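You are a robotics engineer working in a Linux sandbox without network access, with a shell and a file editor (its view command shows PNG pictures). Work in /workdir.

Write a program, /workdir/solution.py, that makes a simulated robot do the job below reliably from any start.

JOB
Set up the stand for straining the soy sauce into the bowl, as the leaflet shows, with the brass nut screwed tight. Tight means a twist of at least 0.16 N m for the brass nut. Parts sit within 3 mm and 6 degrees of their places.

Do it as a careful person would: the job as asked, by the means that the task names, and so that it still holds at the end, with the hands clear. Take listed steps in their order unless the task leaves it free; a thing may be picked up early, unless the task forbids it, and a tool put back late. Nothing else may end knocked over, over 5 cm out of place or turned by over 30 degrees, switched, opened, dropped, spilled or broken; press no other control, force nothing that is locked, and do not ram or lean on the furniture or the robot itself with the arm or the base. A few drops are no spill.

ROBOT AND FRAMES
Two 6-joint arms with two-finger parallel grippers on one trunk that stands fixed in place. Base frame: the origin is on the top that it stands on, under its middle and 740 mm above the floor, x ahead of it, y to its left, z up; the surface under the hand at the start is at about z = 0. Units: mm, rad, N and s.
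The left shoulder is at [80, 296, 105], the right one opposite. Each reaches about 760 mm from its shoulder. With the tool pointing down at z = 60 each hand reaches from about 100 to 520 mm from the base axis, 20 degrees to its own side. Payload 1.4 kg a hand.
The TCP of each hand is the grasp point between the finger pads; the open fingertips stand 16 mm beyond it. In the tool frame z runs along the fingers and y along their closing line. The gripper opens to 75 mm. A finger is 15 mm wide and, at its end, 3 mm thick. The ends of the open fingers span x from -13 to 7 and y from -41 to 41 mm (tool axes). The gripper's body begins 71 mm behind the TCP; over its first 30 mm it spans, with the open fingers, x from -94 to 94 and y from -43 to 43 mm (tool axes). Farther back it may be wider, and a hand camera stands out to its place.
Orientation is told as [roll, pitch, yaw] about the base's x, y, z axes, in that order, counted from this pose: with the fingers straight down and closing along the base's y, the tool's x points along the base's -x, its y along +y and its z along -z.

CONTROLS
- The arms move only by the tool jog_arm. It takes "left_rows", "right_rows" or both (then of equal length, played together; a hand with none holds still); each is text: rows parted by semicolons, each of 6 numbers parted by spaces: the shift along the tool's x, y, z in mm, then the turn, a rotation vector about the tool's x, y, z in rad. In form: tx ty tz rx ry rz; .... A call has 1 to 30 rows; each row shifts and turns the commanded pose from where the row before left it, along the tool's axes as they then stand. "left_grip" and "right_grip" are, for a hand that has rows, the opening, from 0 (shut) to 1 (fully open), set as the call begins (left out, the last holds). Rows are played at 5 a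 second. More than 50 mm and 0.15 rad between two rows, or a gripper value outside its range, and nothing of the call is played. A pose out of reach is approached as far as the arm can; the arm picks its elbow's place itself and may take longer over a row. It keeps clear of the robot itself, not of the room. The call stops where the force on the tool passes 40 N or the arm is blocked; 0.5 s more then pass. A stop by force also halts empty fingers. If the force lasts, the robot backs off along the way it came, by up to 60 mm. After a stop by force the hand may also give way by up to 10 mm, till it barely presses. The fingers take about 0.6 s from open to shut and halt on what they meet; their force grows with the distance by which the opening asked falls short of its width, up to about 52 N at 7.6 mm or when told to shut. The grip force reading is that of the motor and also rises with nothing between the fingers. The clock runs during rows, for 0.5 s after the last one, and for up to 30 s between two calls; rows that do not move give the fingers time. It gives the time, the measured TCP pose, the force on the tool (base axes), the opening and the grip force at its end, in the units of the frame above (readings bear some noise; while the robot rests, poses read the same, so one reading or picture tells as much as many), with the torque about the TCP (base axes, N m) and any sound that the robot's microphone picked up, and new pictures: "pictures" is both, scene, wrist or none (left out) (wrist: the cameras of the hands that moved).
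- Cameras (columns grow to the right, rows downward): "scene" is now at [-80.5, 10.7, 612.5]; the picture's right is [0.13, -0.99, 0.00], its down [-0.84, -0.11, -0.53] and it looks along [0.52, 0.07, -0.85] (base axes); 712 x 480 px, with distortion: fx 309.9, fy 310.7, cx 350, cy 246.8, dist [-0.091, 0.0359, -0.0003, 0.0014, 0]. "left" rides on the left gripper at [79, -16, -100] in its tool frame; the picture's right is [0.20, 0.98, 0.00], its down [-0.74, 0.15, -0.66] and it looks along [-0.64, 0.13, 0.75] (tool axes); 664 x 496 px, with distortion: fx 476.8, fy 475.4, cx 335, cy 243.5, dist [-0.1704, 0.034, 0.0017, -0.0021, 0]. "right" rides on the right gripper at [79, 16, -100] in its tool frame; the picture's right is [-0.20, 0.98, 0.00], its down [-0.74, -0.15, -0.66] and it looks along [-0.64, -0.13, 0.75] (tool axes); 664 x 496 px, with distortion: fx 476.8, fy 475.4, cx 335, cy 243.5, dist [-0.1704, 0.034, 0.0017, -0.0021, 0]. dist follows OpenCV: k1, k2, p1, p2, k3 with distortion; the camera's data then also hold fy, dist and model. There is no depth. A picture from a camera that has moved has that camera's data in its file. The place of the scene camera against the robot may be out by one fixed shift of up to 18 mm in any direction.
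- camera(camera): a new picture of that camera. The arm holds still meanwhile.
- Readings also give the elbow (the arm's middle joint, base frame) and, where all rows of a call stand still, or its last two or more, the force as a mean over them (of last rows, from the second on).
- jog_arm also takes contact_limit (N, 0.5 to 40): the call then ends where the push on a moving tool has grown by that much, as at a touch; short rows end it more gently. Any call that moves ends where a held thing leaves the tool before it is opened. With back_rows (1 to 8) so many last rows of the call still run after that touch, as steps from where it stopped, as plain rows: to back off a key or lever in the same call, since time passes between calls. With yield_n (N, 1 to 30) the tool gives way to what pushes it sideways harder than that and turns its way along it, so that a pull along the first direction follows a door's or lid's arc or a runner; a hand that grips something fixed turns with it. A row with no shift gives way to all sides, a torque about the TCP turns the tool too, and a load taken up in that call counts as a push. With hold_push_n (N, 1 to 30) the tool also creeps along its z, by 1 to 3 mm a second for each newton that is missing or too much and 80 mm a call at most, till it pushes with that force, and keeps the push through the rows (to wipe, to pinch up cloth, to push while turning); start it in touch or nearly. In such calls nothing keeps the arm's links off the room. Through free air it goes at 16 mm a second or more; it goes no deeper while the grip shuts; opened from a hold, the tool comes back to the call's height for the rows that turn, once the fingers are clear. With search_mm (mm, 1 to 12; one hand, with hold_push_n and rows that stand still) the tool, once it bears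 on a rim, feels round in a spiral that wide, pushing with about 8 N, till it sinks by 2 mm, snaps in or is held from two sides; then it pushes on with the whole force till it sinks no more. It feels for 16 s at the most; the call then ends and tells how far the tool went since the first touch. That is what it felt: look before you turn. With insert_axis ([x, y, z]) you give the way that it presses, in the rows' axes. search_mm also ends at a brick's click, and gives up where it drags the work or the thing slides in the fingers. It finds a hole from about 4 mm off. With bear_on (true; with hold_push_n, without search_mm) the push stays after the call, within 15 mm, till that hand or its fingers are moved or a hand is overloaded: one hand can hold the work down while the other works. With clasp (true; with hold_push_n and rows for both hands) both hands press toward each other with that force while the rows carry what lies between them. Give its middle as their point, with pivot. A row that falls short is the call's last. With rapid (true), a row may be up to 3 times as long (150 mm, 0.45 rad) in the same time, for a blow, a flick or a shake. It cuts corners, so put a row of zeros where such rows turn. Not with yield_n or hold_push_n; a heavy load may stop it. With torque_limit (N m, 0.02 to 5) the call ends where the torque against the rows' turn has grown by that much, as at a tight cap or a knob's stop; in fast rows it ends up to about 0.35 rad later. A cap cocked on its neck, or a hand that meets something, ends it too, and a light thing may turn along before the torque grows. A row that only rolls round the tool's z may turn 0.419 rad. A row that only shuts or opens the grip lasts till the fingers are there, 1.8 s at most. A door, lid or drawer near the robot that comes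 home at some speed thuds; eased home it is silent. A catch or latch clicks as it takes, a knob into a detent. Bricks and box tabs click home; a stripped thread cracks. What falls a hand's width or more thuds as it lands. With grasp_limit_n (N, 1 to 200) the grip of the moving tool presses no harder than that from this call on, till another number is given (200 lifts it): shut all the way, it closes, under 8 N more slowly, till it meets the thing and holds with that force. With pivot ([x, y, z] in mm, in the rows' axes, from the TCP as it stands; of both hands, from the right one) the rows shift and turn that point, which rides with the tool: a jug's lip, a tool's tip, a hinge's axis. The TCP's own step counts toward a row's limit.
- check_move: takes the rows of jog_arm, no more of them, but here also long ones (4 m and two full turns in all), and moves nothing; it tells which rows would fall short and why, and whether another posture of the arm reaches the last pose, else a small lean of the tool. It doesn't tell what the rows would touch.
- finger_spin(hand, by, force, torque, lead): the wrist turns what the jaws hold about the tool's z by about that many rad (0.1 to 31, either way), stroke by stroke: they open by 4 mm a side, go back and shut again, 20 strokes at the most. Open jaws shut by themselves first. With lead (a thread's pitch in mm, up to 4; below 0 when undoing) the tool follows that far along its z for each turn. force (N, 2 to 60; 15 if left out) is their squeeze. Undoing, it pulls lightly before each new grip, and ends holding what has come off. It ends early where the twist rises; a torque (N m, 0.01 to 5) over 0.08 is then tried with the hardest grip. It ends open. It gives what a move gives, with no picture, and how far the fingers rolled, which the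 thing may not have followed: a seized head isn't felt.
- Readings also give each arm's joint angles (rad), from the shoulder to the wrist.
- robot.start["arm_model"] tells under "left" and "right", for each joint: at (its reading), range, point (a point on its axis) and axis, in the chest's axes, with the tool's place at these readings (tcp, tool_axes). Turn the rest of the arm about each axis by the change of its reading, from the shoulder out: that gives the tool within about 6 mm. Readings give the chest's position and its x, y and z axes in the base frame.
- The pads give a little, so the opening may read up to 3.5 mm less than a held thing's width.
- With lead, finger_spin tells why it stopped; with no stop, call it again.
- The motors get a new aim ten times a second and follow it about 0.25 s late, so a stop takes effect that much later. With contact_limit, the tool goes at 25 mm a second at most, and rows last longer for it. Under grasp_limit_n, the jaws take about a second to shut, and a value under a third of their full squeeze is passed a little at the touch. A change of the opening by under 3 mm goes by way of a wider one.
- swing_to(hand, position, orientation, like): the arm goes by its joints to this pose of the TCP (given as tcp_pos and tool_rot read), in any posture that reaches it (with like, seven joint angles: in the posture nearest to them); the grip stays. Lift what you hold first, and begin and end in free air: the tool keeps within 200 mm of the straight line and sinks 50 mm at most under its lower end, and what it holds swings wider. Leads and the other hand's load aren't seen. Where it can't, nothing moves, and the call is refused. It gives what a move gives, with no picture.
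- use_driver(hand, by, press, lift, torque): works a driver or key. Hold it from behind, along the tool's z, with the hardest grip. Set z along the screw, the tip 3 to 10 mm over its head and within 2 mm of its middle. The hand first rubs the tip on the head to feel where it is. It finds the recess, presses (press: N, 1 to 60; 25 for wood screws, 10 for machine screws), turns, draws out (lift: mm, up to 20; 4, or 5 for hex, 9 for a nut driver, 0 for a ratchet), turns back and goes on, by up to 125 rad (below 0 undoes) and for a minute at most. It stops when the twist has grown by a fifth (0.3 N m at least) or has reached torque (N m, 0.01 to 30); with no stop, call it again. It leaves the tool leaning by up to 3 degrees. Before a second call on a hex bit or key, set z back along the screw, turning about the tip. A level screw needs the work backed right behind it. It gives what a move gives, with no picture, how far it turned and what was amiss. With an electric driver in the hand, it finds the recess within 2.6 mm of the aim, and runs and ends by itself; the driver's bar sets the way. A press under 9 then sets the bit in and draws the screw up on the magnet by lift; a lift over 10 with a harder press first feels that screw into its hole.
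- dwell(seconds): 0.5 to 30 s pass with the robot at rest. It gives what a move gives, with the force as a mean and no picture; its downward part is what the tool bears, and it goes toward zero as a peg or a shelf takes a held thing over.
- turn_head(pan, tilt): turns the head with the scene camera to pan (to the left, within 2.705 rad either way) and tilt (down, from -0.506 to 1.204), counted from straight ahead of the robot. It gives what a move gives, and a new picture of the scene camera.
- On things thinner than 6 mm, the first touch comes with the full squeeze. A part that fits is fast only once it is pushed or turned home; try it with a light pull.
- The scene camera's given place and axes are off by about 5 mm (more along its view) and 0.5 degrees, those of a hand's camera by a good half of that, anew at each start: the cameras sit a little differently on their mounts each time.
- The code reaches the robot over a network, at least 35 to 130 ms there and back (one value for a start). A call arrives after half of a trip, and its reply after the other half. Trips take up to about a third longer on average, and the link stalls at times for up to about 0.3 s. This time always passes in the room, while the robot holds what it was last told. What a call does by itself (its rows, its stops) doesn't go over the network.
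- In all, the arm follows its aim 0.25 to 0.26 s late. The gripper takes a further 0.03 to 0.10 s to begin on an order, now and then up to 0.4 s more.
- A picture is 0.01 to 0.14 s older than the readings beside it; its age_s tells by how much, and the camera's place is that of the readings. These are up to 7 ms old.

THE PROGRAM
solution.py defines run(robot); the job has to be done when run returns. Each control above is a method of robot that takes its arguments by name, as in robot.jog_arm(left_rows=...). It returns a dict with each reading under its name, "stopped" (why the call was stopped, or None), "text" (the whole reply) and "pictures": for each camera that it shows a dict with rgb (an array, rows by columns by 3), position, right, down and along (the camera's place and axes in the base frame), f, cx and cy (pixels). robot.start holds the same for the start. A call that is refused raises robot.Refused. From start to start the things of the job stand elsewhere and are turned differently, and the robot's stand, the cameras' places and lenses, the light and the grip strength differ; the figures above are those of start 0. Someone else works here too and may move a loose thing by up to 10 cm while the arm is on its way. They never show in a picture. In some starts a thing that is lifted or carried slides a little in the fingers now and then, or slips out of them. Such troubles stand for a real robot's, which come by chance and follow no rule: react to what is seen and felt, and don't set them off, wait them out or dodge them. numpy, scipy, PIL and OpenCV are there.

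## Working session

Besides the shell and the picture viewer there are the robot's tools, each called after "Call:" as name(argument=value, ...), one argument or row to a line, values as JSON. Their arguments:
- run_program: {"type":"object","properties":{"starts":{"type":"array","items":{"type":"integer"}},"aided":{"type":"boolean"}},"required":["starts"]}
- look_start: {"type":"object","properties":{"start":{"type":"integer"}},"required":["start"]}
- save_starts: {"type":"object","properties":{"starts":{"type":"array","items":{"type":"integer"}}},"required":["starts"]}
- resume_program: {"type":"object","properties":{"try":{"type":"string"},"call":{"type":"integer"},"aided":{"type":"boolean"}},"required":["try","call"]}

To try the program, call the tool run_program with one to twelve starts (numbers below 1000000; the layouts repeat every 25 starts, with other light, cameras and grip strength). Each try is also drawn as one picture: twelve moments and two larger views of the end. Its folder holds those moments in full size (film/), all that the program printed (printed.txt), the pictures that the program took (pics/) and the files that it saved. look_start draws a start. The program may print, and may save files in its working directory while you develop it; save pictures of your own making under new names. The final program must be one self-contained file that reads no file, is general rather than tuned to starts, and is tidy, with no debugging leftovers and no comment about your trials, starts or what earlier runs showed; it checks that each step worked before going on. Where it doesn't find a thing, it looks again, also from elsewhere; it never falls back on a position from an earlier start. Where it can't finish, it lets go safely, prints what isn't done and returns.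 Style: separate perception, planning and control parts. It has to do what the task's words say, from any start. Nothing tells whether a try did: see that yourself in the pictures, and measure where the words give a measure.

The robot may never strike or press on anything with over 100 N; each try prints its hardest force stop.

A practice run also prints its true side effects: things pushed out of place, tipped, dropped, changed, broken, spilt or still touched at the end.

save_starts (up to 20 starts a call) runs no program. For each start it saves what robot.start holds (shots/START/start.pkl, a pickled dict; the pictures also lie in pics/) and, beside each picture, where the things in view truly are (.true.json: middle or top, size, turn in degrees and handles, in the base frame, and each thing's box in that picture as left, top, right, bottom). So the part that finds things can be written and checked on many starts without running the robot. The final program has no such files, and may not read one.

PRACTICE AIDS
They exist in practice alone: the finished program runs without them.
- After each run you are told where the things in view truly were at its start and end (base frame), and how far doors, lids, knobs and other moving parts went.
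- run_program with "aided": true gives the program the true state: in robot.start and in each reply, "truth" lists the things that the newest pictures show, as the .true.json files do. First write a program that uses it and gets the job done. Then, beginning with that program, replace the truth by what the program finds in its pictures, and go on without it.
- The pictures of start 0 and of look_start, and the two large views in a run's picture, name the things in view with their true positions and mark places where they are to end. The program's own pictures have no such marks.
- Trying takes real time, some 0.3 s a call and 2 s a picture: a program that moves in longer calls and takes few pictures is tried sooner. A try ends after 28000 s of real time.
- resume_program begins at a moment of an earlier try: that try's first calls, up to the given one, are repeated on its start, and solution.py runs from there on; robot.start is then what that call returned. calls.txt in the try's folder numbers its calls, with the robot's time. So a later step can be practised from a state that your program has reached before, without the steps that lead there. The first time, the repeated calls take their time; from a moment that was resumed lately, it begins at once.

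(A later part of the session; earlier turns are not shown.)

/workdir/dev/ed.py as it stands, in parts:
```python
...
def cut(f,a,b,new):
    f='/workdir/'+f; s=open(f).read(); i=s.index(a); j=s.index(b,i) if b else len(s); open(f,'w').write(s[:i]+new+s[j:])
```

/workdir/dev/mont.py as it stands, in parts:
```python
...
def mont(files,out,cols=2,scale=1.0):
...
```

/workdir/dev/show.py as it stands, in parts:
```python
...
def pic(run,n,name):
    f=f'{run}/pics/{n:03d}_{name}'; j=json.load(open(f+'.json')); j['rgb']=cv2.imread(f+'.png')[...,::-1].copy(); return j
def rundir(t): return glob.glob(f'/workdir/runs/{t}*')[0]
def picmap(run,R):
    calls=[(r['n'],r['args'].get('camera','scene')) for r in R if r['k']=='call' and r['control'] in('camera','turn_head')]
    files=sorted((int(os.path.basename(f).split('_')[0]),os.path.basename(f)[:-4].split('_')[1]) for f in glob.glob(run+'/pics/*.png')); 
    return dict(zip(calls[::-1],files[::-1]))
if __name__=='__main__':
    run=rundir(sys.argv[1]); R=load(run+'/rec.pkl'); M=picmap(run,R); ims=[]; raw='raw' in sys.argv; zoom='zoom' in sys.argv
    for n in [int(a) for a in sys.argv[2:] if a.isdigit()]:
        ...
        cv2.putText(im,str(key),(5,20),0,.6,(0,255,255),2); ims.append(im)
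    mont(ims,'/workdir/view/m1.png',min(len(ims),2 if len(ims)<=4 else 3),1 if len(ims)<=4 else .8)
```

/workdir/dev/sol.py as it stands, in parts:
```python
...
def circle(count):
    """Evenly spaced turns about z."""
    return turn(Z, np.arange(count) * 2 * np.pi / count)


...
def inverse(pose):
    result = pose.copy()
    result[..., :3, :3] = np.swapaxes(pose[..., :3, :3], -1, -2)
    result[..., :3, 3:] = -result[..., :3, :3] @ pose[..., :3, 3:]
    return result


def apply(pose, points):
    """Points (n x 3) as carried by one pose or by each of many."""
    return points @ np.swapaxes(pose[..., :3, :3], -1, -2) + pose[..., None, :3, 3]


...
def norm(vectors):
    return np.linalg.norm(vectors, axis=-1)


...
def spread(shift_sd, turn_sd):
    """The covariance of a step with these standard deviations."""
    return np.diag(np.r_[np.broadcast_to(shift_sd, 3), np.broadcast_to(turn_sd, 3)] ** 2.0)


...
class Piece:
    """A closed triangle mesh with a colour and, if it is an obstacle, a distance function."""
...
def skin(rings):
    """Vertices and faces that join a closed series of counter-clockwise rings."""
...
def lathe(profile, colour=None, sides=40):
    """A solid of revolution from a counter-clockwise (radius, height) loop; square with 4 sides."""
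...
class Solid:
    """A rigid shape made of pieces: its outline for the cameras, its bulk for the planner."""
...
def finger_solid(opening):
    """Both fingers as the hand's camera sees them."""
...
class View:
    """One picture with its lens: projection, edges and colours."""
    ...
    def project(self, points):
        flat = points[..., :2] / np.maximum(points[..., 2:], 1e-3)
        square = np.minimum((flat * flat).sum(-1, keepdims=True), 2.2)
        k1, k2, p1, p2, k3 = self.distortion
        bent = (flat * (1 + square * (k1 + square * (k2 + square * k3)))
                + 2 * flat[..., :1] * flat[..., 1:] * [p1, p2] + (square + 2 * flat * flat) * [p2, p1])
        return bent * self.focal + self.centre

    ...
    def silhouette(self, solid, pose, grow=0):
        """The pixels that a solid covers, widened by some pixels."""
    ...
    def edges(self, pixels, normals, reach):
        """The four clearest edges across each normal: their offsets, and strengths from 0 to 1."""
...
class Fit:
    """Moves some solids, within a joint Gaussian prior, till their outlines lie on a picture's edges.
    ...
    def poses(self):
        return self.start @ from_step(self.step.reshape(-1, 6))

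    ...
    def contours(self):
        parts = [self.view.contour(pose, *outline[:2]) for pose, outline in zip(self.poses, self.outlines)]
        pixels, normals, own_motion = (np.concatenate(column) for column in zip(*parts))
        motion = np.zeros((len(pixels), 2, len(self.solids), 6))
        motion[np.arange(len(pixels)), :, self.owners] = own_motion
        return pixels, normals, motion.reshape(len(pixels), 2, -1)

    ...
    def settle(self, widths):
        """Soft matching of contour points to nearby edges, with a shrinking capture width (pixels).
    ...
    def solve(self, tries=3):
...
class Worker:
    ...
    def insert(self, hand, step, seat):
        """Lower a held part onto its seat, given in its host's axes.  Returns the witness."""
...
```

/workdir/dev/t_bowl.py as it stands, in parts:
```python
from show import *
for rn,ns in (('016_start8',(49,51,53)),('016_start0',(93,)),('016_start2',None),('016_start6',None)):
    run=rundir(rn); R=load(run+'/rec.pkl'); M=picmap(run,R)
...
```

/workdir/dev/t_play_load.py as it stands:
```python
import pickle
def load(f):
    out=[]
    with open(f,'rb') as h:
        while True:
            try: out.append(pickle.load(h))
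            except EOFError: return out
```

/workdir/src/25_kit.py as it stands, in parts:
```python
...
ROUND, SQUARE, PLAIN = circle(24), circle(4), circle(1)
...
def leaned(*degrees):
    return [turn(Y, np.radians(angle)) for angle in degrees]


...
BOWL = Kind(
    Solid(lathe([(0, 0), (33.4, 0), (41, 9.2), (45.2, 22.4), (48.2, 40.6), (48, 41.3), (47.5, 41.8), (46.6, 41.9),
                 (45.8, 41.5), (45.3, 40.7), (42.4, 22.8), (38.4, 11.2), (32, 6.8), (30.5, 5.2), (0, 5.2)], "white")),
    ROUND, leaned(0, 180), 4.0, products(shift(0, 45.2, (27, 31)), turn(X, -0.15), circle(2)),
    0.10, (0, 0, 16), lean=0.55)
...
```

```bash
cd /workdir/dev; cat > t_bowl2.py <<'E'
from show import *
import sys
def bowl(p):
    return Solid(lathe([(0,0),(33.4,0),(41,9.2),(45.2,22.4),(48.2,40.6),(48,41.3),(47.5,41.8),(46.6,41.9),(45.8,41.5),(45.3,40.7),(42.4,22.8),(38.4,11.2),(32,6.8),(26,5.2),(0,5.2)],'white'),
       lathe([(46,p[0]),(47.5,p[0]),(48.1,p[1]),(46.5,p[1])]))
V=[]
for rn,ns in (('016_start8',(49,53,56)),('016_start0',(68,93)),('016_start2',(49,67)),('016_start6',(90,)),('016_start8',(29,))):
    run=rundir(rn); R=load(run+'/rec.pkl'); M=picmap(run,R)
    for r in R:
        if r['k']=='reg' and r['pic'][0] in ns and not any(x[0]==(rn,r['pic']) for x in V):
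            v=View(pic(run,*M[r['pic']])); C=inverse(r['cam']); T,o=r['tools'][r['pic'][1]]; v.covered=v.silhouette(finger_solid(o),C@T,3); v.covered[400:]=True
            V.append(((rn,r['pic']),v,C@dict(r['bodies'])['bowl']))
if __name__=='__main__':
  S=bowl((35.6,39.2)); ims=[]
  for k,v,P in V:
    f=Fit(v,[S],P[None],spread(2,.06)).solve(); print(k,f.support,f.step*[1,1,1,1e3,1e3,1e3])
    c=v.project(apply(f.poses[0],S.middle[None]))[0]; sc=float(np.clip(norm(f.poses[0][:3,3])/110,1,3)); im=cv2.resize(v.rgb[...,::-1],None,fx=sc,fy=sc,interpolation=cv2.INTER_CUBIC); im=np.clip(im*1.3,0,255).astype(np.uint8)
    px,nn,_=f.contours(); off,st=v.edges(px,nn,3); hit=(st*np.exp(-.5*(off/.6)**2)).max(1)>.25
    for u,h in zip((px+.5)*sc-.5,hit): cv2.circle(im,(int(u[0]*16),int(u[1]*16)),18,(0,255,0) if h else (255,0,255),-1,cv2.LINE_AA,4)
    im=cv2.copyMakeBorder(im,300,300,300,300,0); x,y=(c*sc+300).astype(int); ims.append(im[y-210:y+210,x-240:x+240].copy())
  mont(ims,'/workdir/view/m1.png',3,1)
E
OMP_NUM_THREADS=1 python3 t_bowl2.py; python3 -c "
import json
for t in json.load(open('/workdir/shots/0/pics/000_scene.true.json'))['things']: print(t)
" 2>&1 | cut -c1-260 | head -30
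```

```text
('016_start8', (49, 'right')) [0.7] [-0.61  0.68  0.38 -5.44  0.58 24.81]
('016_start8', (53, 'right')) [0.68] [-0.44  0.54  0.3   0.79  1.58  4.08]
('016_start8', (56, 'right')) [0.66] [ -3.24  -1.22  -1.11 -26.48  36.85  17.4 ]
('016_start0', (68, 'left')) [0.72] [ 0.1   0.59  0.45  0.53  0.49 28.26]
('016_start0', (93, 'right')) [0.76] [ 0.59  0.42  0.17  9.1  -1.94  0.35]
('016_start2', (49, 'right')) [0.74] [-0.72  0.09  0.25 -0.53 -1.05 60.89]
('016_start2', (67, 'right')) [0.71] [  0.86  -0.47  -0.61  -4.25 -22.61  11.94]
('016_start6', (90, 'right')) [0.75] [-0.29  0.07  0.15  0.71 -0.91 10.88]
('016_start8', (29, 'right')) [0.81] [-3.33  2.63  1.76 19.24 25.93  4.89]
{'name': 'catch bowl', 'centre': [133.0, -111.0, 21.0], 'size': [96.0, 95.0, 42.0], 'yaw': -105.0, 'tilt': 0, 'foot_top_z': [0.0, 42.0], 'box': [400, 298, 452, 349]}
{'name': 'square post', 'centre': [450.0, 235.0, 113.0], 'size': [22.0, 22.0, 210.0], 'yaw': -90.0, 'tilt': 0, 'foot_top_z': [8.0, 218.0], 'box': [276, 142, 295, 186]}
{'name': 'ring arm', 'centre': [359.0, 466.0, 29.0], 'size': [66.0, 151.0, 44.0], 'yaw': 22.0, 'tilt': 5, 'foot_top_z': [0.0, 58.0], 'box': [199, 191, 225, 214]}
{'name': 'steel funnel', 'centre': [465.0, -66.0, 47.0], 'size': [58.0, 58.0, 78.0], 'yaw': 143.0, 'tilt': 0, 'foot_top_z': [8.0, 86.0], 'box': [400, 167, 425, 200]}
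{'name': 'gauze disc', 'centre': [451.0, -296.0, 24.0], 'size': [50.0, 50.0, 31.0], 'yaw': 18.0, 'tilt': 0, 'foot_top_z': [8.0, 39.0], 'box': [489, 203, 510, 221]}
{'name': 'red spacer', 'centre': [496.0, 170.0, 10.0], 'size': [24.0, 24.0, 20.0], 'yaw': -70.0, 'tilt': 0, 'foot_top_z': [0.0, 20.0], 'box': [314, 172, 325, 185]}
{'name': 'ring arm', 'centre': [363.0, 315.0, 30.0], 'size': [66.0, 151.0, 44.0], 'yaw': -90.0, 'tilt': 0, 'foot_top_z': [8.0, 52.0], 'box': [232, 177, 266, 237]}
{'name': 'strainer cup', 'centre': [280.0, -116.0, 30.0], 'size': [115.0, 58.0, 45.0], 'yaw': 90.0, 'tilt': 0, 'foot_top_z': [8.0, 53.0], 'box': [404, 243, 459, 274]}
{'name': 'seed basket', 'centre': [240.0, -355.0, 17.0], 'size': [50.0, 50.0, 34.0], 'yaw': -18.0, 'tilt': 0, 'foot_top_z': [0.0, 34.0], 'box': [524, 277, 556, 305]}
{'name': 'brass nut', 'centre': [240.0, 325.0, 17.0], 'size': [30.0, 30.0, 17.0], 'yaw': 39.0, 'tilt': 0, 'foot_top_z': [8.0, 25.0], 'box': [222, 245, 237, 258]}
{'name': 'teal t-shirt', 'centre': [437.0, -435.0, 41.0], 'corners': [[346.0, -431.0, 11.0], [364.0, -531.0, 21.0], [551.0, -416.0, 10.0], [519.0, -353.0, 19.0]], 'top_z': 133.0, 'box': [528, 178, 592, 248]}
{'name': 'blue board', 'centre': [365.0, -180.0, 16.0], 'size': [260.0, 260.0, 32.0], 'yaw': -90.0, 'tilt': 0, 'foot_top_z': [0.0, 32.0], 'box': [395, 189, 516, 295]}
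{'name': 'green board', 'centre': [365.0, 320.0, 17.0], 'size': [260.0, 260.0, 34.0], 'yaw': -90.0, 'tilt': 0, 'foot_top_z': [0.0, 34.0], 'box': [199, 170, 313, 264]}
{'name': 'washing tub', 'centre': [445.0, -440.0, 35.0], 'size': [240.0, 190.0, 70.0], 'yaw': 0.0, 'tilt': 0, 'foot_top_z': [0.0, 70.0], 'box': [513, 170, 596, 265]}
{'name': 'slate base', 'centre': [360.0, 70.0, 30.0], 'size': [150.0, 210.0, 59.0], 'yaw': -90.0, 'tilt': 0, 'foot_top_z': [0.0, 59.0], 'box': [309, 183, 384, 268]}
{'name': 'blue straining cloth', 'centre': [591.0, 332.0, 15.0], 'corners': [[500.0, 358.0, 1.0], [595.0, 197.0, 7.0], [679.0, 207.0, 14.0], [647.0, 407.0, 5.0]], 'top_z': 56.0, 'box': [238, 132, 321, 174]}
```

View /workdir/view/m1.png

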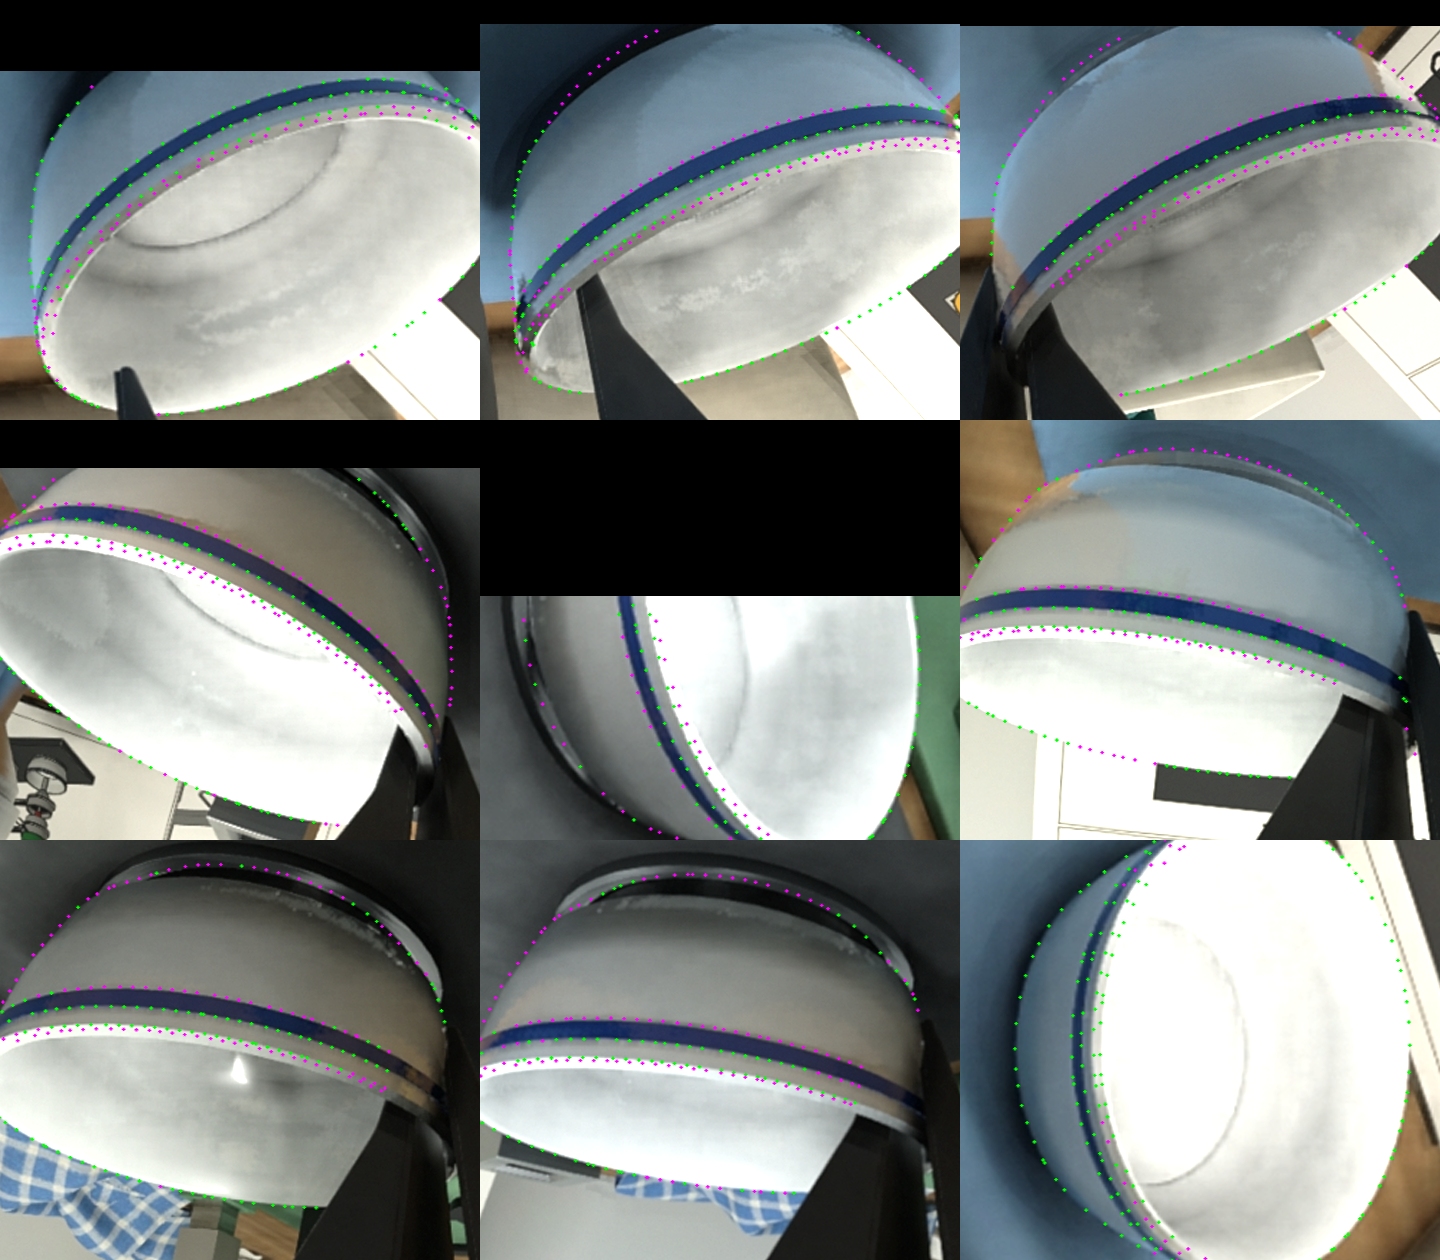

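```bash
cd /workdir/dev; cat > t_bowl3.py <<'E'
from t_bowl2 import *
import sol
def skinonly(profile,sides=40):
    profile=np.array(profile,float); a=(np.arange(sides)+.5)*2*np.pi/sides
    return Piece(*skin([np.c_[r*np.cos(a),r*np.sin(a),np.full(sides,z)] for r,z in profile]))
def bowl(p):
    rf,r1,r2,r3,ro,zr,ri,z0,z1,rb=p
    w=lambda z: np.interp(z,(24,zr),(r3,ro))
    return Solid(skinonly([(0,0),(rf,0),(r1,7),(r2,14),(r3,24),(ro,zr),(ri,zr),(r3-2.8,24),(r2-3.3,14.5),(r1-5,8),(rb,5.2),(0,5.2)]),
       skinonly([(w(z0)-1,z0),(w(z0)+.1,z0),(w(z1)+.1,z1),(w(z1)-1,z1)]))
p=np.array([32,39,42.9,45.5,48.2,41.7,45.5,36,39,26.]); P=[x[2] for x in V]
def ev(p,upd=False):
    S=bowl(p); t=[]
    for i,(k,v,_) in enumerate(V):
        f=Fit(v,[S],P[i][None],spread(2,.05))
        if upd: f.solve(); P[i]=f.poses[0]
        else: f.settle((1.0,.7))
        px,nn,_=f.contours(); off,st=v.edges(px,nn,4); t.append((st*(np.exp(-.5*(off/.7)**2)+.5*np.exp(-.5*(off/2)**2))).max(1).mean() if not upd else f.support[0])
    return np.array(t)
for st in (.8,.6,.4,.3,.2):
    print(p,ev(p,True),flush=True); b=ev(p).mean()
    for i in range(9):
        if i==5: continue
        for s in (st,-st):
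            q=p.copy(); q[i]+=s*(1.5 if i<3 else .7); e=ev(q).mean()
            if e>b: b,p=e,q; break
print(p,ev(p,True))
E
time OMP_NUM_THREADS=1 python3 t_bowl3.py; cat /tmp/plan.txt | grep -A11 "layout \(14\|15\|19\|21\|24\)" | cut -c1-250
```

```text
[32.  39.  42.9 45.5 48.2 41.7 45.5 36.  39.  26. ] [0.78 0.57 0.57 0.65 0.82 0.58 0.63 0.61 0.83]
[32.   39.   42.9  46.06 48.2  41.7  44.94 35.44 38.44 26.  ] [0.79 0.67 0.68 0.8  0.87 0.65 0.73 0.66 0.8 ]
[32.9  39.9  42.9  45.64 48.2  41.7  44.94 35.44 38.44 26.  ] [0.82 0.7  0.71 0.81 0.88 0.69 0.77 0.72 0.79]
[32.9  39.3  42.9  45.64 48.2  41.7  44.94 35.44 38.44 26.  ] [0.82 0.7  0.71 0.8  0.88 0.71 0.79 0.73 0.8 ]
[32.9  39.3  42.9  45.64 48.2  41.7  44.94 35.44 38.65 26.  ] [0.81 0.74 0.75 0.82 0.87 0.72 0.77 0.71 0.77]
[32.9  39.3  42.6  45.64 48.2  41.7  44.94 35.44 38.51 26.  ] [0.81 0.7  0.73 0.83 0.89 0.7  0.79 0.72 0.78]
== layout 14 [ 360. -230.]
  bowl       0.7s [14, 28]  r lean 31 tcp [-3. 46. 35.] gap 12/12 az 15 q [ 0.52 -0.34  2.36  0.57 -0.13 -0.08] r23 wit 4.6 d352 el25 x73 r2 back2
  post       0.5s [72, 148]  r lean 66 tcp [ -2.   0. 171.] gap 12/12 az 0 q [ 0.29 -0.36  2.05  0.3  -0.27  0.12] r32 wit 1.0 d275 el25 x65 r2 back2
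  lower arm  2.1s [25, 5]  FAIL no way was found to hold it
  funnel     1.0s [15, 19]  r lean 24 tcp [ 2.  1. 81.] gap 11/7 az 15 q [ 0.26 -0.18  1.67  1.21  0.   -0.  ] r23 wit 0.7 d220 el15 x63 r2 back2
  gauze disc 1.1s [27, 62]  r lean 30 tcp [-2.  2. 28.] gap 12/6 az 15 q [ 0.26 -0.31  1.94  0.97  0.   -0.  ] r24 wit 0.7 d220 el15 x64 r2 back2
  spacer     0.5s [15, 14]  r lean 48 tcp [ 0.  6. 21.] gap 5/10 az -0 q [ 0.25 -0.12  1.56  0.87 -0.19  0.17] r23 wit 1.0 d220 el6 x82 r2 back2
  upper arm  0.4s [27, 33]  r lean 48 tcp [-3.  0. 31.] gap 12/12 az 0 q [ 0.25 -0.1   1.49  0.91 -0.19  0.17] r23 wit 1.0 d220 el6 x82 r2 back2
  nut        0.7s [23, 44]  r lean 42 tcp [ 0. -6. 21.] gap 6/12 az -0 q [ 0.24 -0.02  1.4   1.03 -0.16  0.18] r23 stroke [-1.57] wit 1.1 d275 el15 x66 r2 back2
  cup        0.5s [86, 24]  r lean 24 tcp [ 1. -2. 48.] gap 12/7 az 30 q [ 0.23 -0.13  1.5   1.36  0.12 -0.27] r23 wit 0.7 d275 el15 x76 r2 back2
  basket     1.0s [18, 25]  r lean 42 tcp [ 3.  5. 36.] gap 12/7 az 15 q [ 0.26 -0.43  1.8   1.02  0.   -0.  ] r23 wit 0.7 d220 el6 x67 r2 back2
== layout 15 [360. 270.]
  bowl       0.7s [28, 0]  l lean 31 tcp [ 9. 45. 35.] gap 12/12 az 0 q [ 0.13 -0.41  2.4   0.59 -0.06 -0.19] r23 wit 3.4 d275 el68 x64 r2 back2
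  post       0.4s [147, 8]  l lean 66 tcp [ -2.   0. 171.] gap 12/12 az 0 q [-0.13 -0.4   2.07  0.3   0.12 -0.05] r23 wit 1.1 d275 el25 x65 r3 back2
  lower arm  21.9s [5, 0]  l lean 36 tcp [-0.  3. 32.] gap 12/12 az -120 q [-1.13  0.86  0.87  0.99 -0.5   0.86] r23 back2 REGRASP l lean 48 tcp [-4.  0. 37.] gap 12/6 az 0 q [-0.11 -0.12  1.49  0.92  0.08 -0.07] r23 wit 1.0 d220 el6 x82 r2 back3
  funnel     3.3s [20, 14]  l lean 54 tcp [ 5. -5. 78.] gap 12/7 az 15 q [-0.37 -0.63  2.17  0.74  0.5  -0.41] r23 wit 1.1 d220 el15 x55 r2 back2
  gauze disc 2.6s [59, 23]  l lean 42 tcp [-3.  3. 27.] gap 12/7 az -0 q [-0.16 -0.53  2.16  0.77  0.11 -0.12] r23 wit 0.8 d220 el15 x66 r2 back2
  spacer     10.6s [14, 9]  l lean 0 tcp [ 1. -0. 23.] gap 7/7 az -30 q [-0.6   0.41  1.58  1.15  0.   -0.08] r24 back2 REGRASP l lean 48 tcp [-6. -0. 21.] gap 5/10 az 0 q [-0.11 -0.15  1.59  0.85  0.08 -0.07] r23 wit 1.0 d220 el6 x82 r2 back2
  upper arm  0.7s [34, 14]  l lean 48 tcp [-3.  0. 31.] gap 12/12 az 0 q [-0.11 -0.12  1.52  0.89  0.08 -0.07] r23 wit 1.0 d220 el6 x82 r2 back2
  nut        6.9s [44, 18]  l lean 0 tcp [-1. -1. 23.] gap 7/7 az -90 q [-0.72  0.34  1.67  1.12  0.    0.85] r33 stroke [-3.84] back3 REGRASP l lean 48 tcp [-2.  6. 21.] gap 5/12 az -0 q [-0.11 -0.15  1.58  0.85  0.08 -0.07] r23 stroke [-1.75] wit 1
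  cup        0.7s [28, 11]  l lean 30 tcp [-2. -3. 47.] gap 12/6 az -30 q [-0.03 -0.23  1.61  1.28 -0.24  0.44] r23 wit 0.7 d275 el15 x78 r2 back2
  basket     1.2s [27, 16]  l lean 42 tcp [ 5.  1. 36.] gap 12/6 az 0 q [-0.16 -0.45  1.81  1.03  0.11 -0.12] r23 wit 1.0 d275 el15 x66 r2 back2
== layout 16 [310.  20.]
--
== layout 19 [ 360. -230.]
  bowl       1.1s [14, 28]  r lean 31 tcp [46.  3. 35.] gap 12/12 az 15 q [ 0.52 -0.34  2.36  0.57 -0.13 -0.08] r23 wit 4.5 d352 el25 x73 r2 back2
  post       0.5s [72, 148]  r lean 66 tcp [ -2.   0. 171.] gap 12/12 az 0 q [ 0.29 -0.36  2.05  0.3  -0.27  0.12] r32 wit 1.0 d275 el25 x65 r2 back2
  lower arm  1.5s [25, 5]  l lean 42 tcp [-3. -0. 31.] gap 12/12 az 60 q [-0.38 -0.02  2.15  0.86  0.72 -1.38] r23 back2 REGRASP r lean 48 tcp [-4. -0. 37.] gap 12/6 az 0 q [ 0.25 -0.1   1.46  0.93 -0.19  0.17] r23 wit 1.0 d220 el6 x82 r2 back3
  funnel     1.0s [15, 19]  r lean 54 tcp [ 6. -4. 78.] gap 12/7 az 30 q [ 0.07 -0.64  2.18  0.68  0.36 -0.28] r23 wit 0.5 d220 el15 x69 r2 back2
  gauze disc 1.8s [27, 62]  r lean 42 tcp [-3.  3. 27.] gap 12/7 az 15 q [ 0.26 -0.51  2.15  0.75  0.   -0.  ] r23 wit 0.7 d220 el15 x66 r2 back2
  spacer     0.6s [15, 14]  r lean 30 tcp [-4. -0. 22.] gap 3/10 az -0 q [ 0.21  0.22  1.03  1.37 -0.1   0.19] r34 wit 1.0 d220 el6 x80 r2 back2
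  upper arm  0.6s [27, 33]  r lean 48 tcp [-3.  0. 31.] gap 12/12 az 0 q [ 0.25 -0.1   1.49  0.91 -0.19  0.17] r23 wit 1.0 d220 el6 x82 r2 back2
  nut        0.7s [23, 44]  r lean 42 tcp [-4. -4. 21.] gap 6/12 az -0 q [ 0.24 -0.02  1.4   1.03 -0.16  0.18] r23 stroke [-1.57] wit 1.1 d275 el15 x66 r2 back2
  cup        0.8s [86, 24]  r lean 24 tcp [ 2. -2. 48.] gap 12/7 az 45 q [ 0.2  -0.1   1.47  1.41  0.23 -0.55] r33 wit 0.6 d275 el15 x76 r2 back2
  basket     1.4s [18, 25]  r lean 48 tcp [ 3.  6. 36.] gap 12/7 az 15 q [ 0.26 -0.53  1.92  0.9   0.   -0.  ] r23 wit 0.8 d275 el15 x68 r2 back2
== layout 20 [360.  70.]
--
== layout 21 [ 310. -180.]
  bowl       1.3s [28, 28]  r lean 31 tcp [-41. -20.  35.] gap 12/12 az 30 q [ 0.21 -0.45  2.43  0.63  0.16  0.03] r24 wit 3.6 d352 el68 x59 r2 back2
  post       0.6s [111, 163]  r lean 54 tcp [ -2.   0. 144.] gap 12/12 az 0 q [ 0.52 -0.33  1.97  0.61 -0.42  0.33] r32 wit 1.0 d275 el25 x59 r2 back3
  lower arm  0.8s [36, 5]  l lean 24 tcp [-4.  0. 32.] gap 12/12 az 60 q [-0.02 -0.03  2.09  0.86  0.36 -1.03] r22 back2 REGRASP r lean 54 tcp [-7.  0. 41.] gap 5/12 az -0 q [ 0.53 -0.28  1.64  0.88 -0.42  0.33] r22 wit 0.9 d220 el6 x83 r2 back3
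  funnel     1.7s [17, 15]  r lean 36 tcp [ 4. -2. 80.] gap 12/6 az 30 q [ 0.5  -0.48  1.94  1.03  0.01 -0.02] r23 wit 0.5 d220 el15 x79 r2 back2
  gauze disc 1.3s [36, 53]  r lean 24 tcp [ 3. -1. 28.] gap 12/7 az 30 q [ 0.51 -0.31  1.91  1.11  0.01 -0.02] r23 wit 0.5 d220 el15 x76 r2 back2
  spacer     0.7s [24, 14]  r lean 36 tcp [-5.  0. 22.] gap 5/10 az -0 q [ 0.44 -0.01  1.33  1.23 -0.25  0.37] r33 wit 0.9 d220 el6 x81 r2 back3
  upper arm  0.5s [43, 33]  r lean 48 tcp [-3.  0. 31.] gap 12/12 az 0 q [ 0.49 -0.19  1.55  0.98 -0.36  0.35] r23 wit 0.9 d220 el6 x82 r2 back2
  nut        0.8s [29, 43]  r lean 36 tcp [ 5.  1. 22.] gap 6/11 az 15 q [ 0.38 -0.05  1.37  1.18 -0.07  0.1 ] r23 stroke [-1.22] wit 0.8 d220 el6 x66 r2 back2
  cup        0.9s [104, 18]  r lean 24 tcp [ 1. -2. 48.] gap 12/7 az 30 q [ 0.51 -0.23  1.58  1.36  0.01 -0.02] r23 wit 0.7 d275 el15 x76 r2 back2
  basket     1.5s [22, 17]  r lean 42 tcp [-6.  0. 36.] gap 12/7 az 30 q [ 0.5  -0.52  1.85  1.07  0.01 -0.02] r23 wit 0.6 d220 el6 x67 r2 back2
== layout 22 [360.  70.]
--
== layout 24 [355. -29.]
  bowl       1.7s [28, 28]  r lean 31 tcp [-20. -41.  35.] gap 12/12 az 60 q [ 0.93  0.    2.08  0.5   0.06 -0.4 ] r23 wit 4.1 d352 el55 x93 r2 back2
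  post       1.1s [142, 140]  l lean 66 tcp [ -2.   0. 171.] gap 12/12 az 0 q [-0.96  0.28  1.38  0.56  0.85 -0.53] r22 wit 1.1 d275 el35 x55 r2 back3
  lower arm  3.3s [55, 44]  l lean 30 tcp [-0. -3. 32.] gap 12/12 az 120 q [ 0.54  0.43  1.54  1.14  0.52 -1.55] r22 back2 REGRASP l lean 54 tcp [-7. -0. 41.] gap 10/12 az 0 q [-0.92  0.55  0.65  1.23  0.7  -0.66] r23 wit 1.7 d275 el25 x47 r2 back3
  funnel     1.6s [21, 24]  r lean 54 tcp [ 2.  7. 78.] gap 12/7 az 45 q [ 0.82 -0.28  2.01  0.45 -0.02  0.02] r23 wit 0.5 d220 el15 x84 r2 back2
  gauze disc 1.7s [50, 63]  r lean 42 tcp [ 4.  1. 27.] gap 12/7 az 45 q [ 0.81 -0.11  1.88  0.62 -0.02  0.02] r23 wit 0.5 d220 el15 x81 r2 back2
  spacer     3.7s [28, 23]  l lean 12 tcp [-1. -0. 23.] gap 8/6 az -60 q [-0.57  0.2   1.84  0.91 -0.1   0.47] r22 back2 REGRASP r lean 48 tcp [-0. -6. 21.] gap 5/10 az -0 q [ 0.8   0.33  1.02  1.12 -0.56  0.6 ] r33 wit 1.2 d275 el6 x67 r2 back3
  upper arm  0.6s [57, 55]  l lean 54 tcp [-7.  0. 41.] gap 10/12 az 0 q [-0.92  0.55  0.65  1.23  0.7  -0.66] r23 wit 1.7 d275 el25 x47 r2 back2
  nut        1.3s [35, 38]  l lean 42 tcp [ 5.  1. 21.] gap 12/7 az -45 q [-0.72  0.49  0.76  1.15 -0.04  0.05] r23 stroke [-1.13] wit 0.6 d220 el6 x67 r2 back2
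  cup        5.3s [100, 46]  r lean 18 tcp [ 2.  3. 37.] gap 12/12 az 90 q [-0.1   0.24  1.73  1.19  0.31 -1.67] r22 back2 REGRASP r lean 54 tcp [ 5. -5. 45.] gap 12/7 az 45 q [ 0.82 -0.26  1.87  0.57 -0.02  0.02] r23 wit 0.6 d275 el25 x85 r2 back2
  basket     2.9s [26, 27]  l lean 48 tcp [ 6.  0. 36.] gap 12/7 az -45 q [-0.94 -0.    1.54  0.75  0.11 -0.1 ] r33 wit 0.7 d275 el25 x82 r2 back2
real	0m26.734s
user	0m23.898s
sys	0m2.832s
```

```bash
cd /workdir/dev; grep -ho '"name": "straining stand leaflet[^}]*}' ../shots/*/pics/000_scene.true.json | head -3; python3 - <<'E'
import json,glob
for f in sorted(glob.glob('/workdir/shots/*/pics/000_scene.true.json'))[:6]:
    for t in json.load(open(f))['things']:
        if 'leaflet' in t['name']: print(t)
E
grep "note leaflet\|note base" ../runs/016_*/log.txt; grep -n "reg" ../runs/016_start2/log.txt | head -12 | cut -c1-200; python3 show.py 016_start2 14 15 17 19
```

```text
"name": "straining stand leaflet", "centre": [620.0, -120.0, 133.0], "size": [420.0, 193.0, 265.0], "yaw": -90.0, "tilt": 0, "foot_top_z": [0.0, 265.0], "box": [355, 38, 606, 222]}
"name": "straining stand leaflet", "centre": [620.0, -220.0, 133.0], "size": [420.0, 193.0, 265.0], "yaw": -90.0, "tilt": 0, "foot_top_z": [0.0, 265.0], "box": [356, 131, 517, 249]}
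"name": "straining stand leaflet", "centre": [620.0, -370.0, 133.0], "size": [420.0, 193.0, 265.0], "yaw": -90.0, "tilt": 0, "foot_top_z": [0.0, 265.0], "box": [339, 14, 525, 172]}
{'name': 'straining stand leaflet', 'centre': [620.0, -120.0, 133.0], 'size': [420.0, 193.0, 265.0], 'yaw': -90.0, 'tilt': 0, 'foot_top_z': [0.0, 265.0], 'box': [355, 38, 606, 222]}
{'name': 'straining stand leaflet', 'centre': [620.0, -220.0, 133.0], 'size': [420.0, 193.0, 265.0], 'yaw': -90.0, 'tilt': 0, 'foot_top_z': [0.0, 265.0], 'box': [356, 131, 517, 249]}
{'name': 'straining stand leaflet', 'centre': [620.0, -370.0, 133.0], 'size': [420.0, 193.0, 265.0], 'yaw': -90.0, 'tilt': 0, 'foot_top_z': [0.0, 265.0], 'box': [339, 14, 525, 172]}
{'name': 'straining stand leaflet', 'centre': [620.0, -220.0, 133.0], 'size': [420.0, 193.0, 265.0], 'yaw': -90.0, 'tilt': 0, 'foot_top_z': [0.0, 265.0], 'box': [279, 51, 451, 189]}
{'name': 'straining stand leaflet', 'centre': [620.0, -220.0, 133.0], 'size': [420.0, 193.0, 265.0], 'yaw': -90.0, 'tilt': 0, 'foot_top_z': [0.0, 265.0], 'box': [387, 79, 550, 213]}
../runs/016_start0/log.txt:[15 21s] note base 1.31 [355.8  73.8  -0. ] tilt 0.00
../runs/016_start0/log.txt:[15 21s] note leaflet 1.02 [ 616.7 -119.6   -4.4] tilt 0.00
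../runs/016_start2/log.txt:[15 20s] note base 1.31 [381.4  63.4   0.1] tilt 0.00
../runs/016_start2/log.txt:[15 20s] note leaflet 0.76 [ 652.8 -110.3   -4.4] tilt 0.00
../runs/016_start6/log.txt:[15 20s] note base 1.39 [ 369.6 -129.5   -0.1] tilt 0.00
../runs/016_start6/log.txt:[15 20s] note leaflet 1.19 [ 647.  -321.9   -4.5] tilt 0.00
../runs/016_start8/log.txt:[15 21s] note base 1.32 [ 356.3 -183.6   -0.1] tilt 0.00
../runs/016_start8/log.txt:[15 21s] note leaflet 1.11 [ 608.  -368.5   -4.6] tilt 0.00
18:[15 20s]   reg (15, 'scene') [-7.5 -1.8  9.9 -8.5  0.5  0.2] 0.6s base:0.80 green b:0.85 blue bo:0.76 leaflet:0.82 
19:[15 20s]   reg (15, 'scene') [ 0.7 -1.6  0.  -3.2 -1.4 -0.7] 0.5s base:0.89 green b:0.81 blue bo:0.70 leaflet:0.80 
20:[15 20s]   reg (15, 'scene') [ 0.  -0.3  0.  -1.  -1.5  1. ] 0.5s base:0.89 green b:0.82 blue bo:0.69 leaflet:0.72 
32:[17 34s]   reg (17, 'left') [ -0.1  -0.1  -7.3  10.4 -91.9  -3. ] 0.7s base:0.88 green b:0.74 blue bo:0.80 leaflet:0.84 
34:[19 38s]   reg (19, 'left') [-0.1 -3.6 -0.8 -4.5 -0.3 12.9] 0.5s green b:0.64 
37:[22 48s]   reg (22, 'right') [ 10.9  18.9   4.4  29.8 -36.    0.6] 0.7s base:0.79 green b:0.86 blue bo:0.89 
39:[24 52s]   reg (24, 'right') [ 4.9 -1.9  2.9  9.5 21.4 21.9] 0.7s blue bo:0.69 leaflet:0.31 
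42:[27 62s]   reg (27, 'right') [ 0.1 -1.9 -1.3  4.6 -1.9 -0.6] 0.5s blue bo:0.92 
44:[27 62s]   reg (27, 'right') [ 0.1 -0.   0.1  0.1  0.  -0. ] 0.1s bowl:0.81 
46:[29 69s]   reg (29, 'left') [ 1.7 -4.   1.9 -2.3  4.7  5. ] 0.6s blue bo:0.61 
48:[29 69s]   reg (29, 'left') [ 0.1 -0.  -0.1  0.  -0.   0. ] 0.2s cup:0.67 
50:[31 73s]   reg (31, 'left') [ 0.4  0.9 -0.2  1.4 -1.2 -1.9] 0.6s base:0.81 blue bo:0.77 leaflet:0.89 bowl:0.57 
```

View /workdir/view/m1.png

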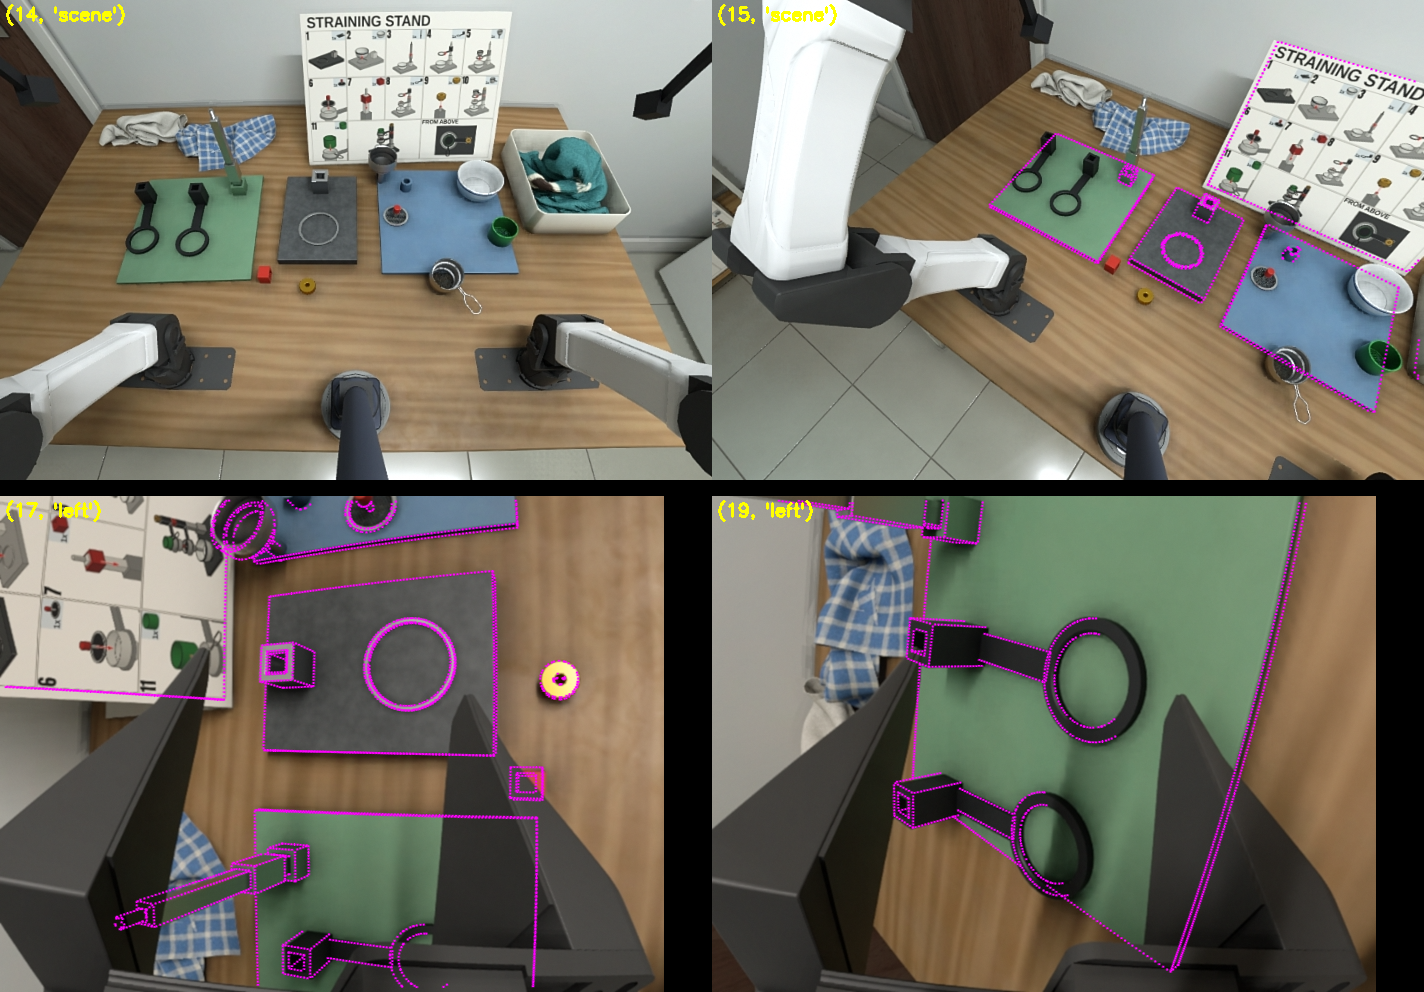

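```bash
cd /workdir/dev; cat ed.py; cat > /tmp/e1.py <<'E'
import sys; sys.path.insert(0,'/workdir/dev')
from ed import *
# --- kit
cut('src/25_kit.py','    Solid(lathe([(0, 0), (33.4, 0)','    ROUND, leaned(0, 180), 4.0','''    Solid(lathe([(0, 0), (32.9, 0), (39.3, 7), (42.8, 14), (45.6, 24), (48.2, 41.7), (44.9, 41.7), (42.8, 24),
                 (39.5, 14.5), (34.3, 8), (26, 5.2), (0, 5.2)], "white"),
          lathe([(46.3, 35.5), (47.4, 35.5), (47.85, 38.55), (46.7, 38.55)])),
''')
E
sed -n 1,30p ed.py
```

```text
def sub(f,a,b):
    f='/workdir/'+f; s=open(f).read(); assert a in s,(f,a); open(f,'w').write(s.replace(a,b,1))
def cut(f,a,b,new):
    f='/workdir/'+f; s=open(f).read(); i=s.index(a); j=s.index(b,i) if b else len(s); open(f,'w').write(s[:i]+new+s[j:])
def sub(f,a,b):
    f='/workdir/'+f; s=open(f).read(); assert a in s,(f,a); open(f,'w').write(s.replace(a,b,1))
def cut(f,a,b,new):
    f='/workdir/'+f; s=open(f).read(); i=s.index(a); j=s.index(b,i) if b else len(s); open(f,'w').write(s[:i]+new+s[j:])
```

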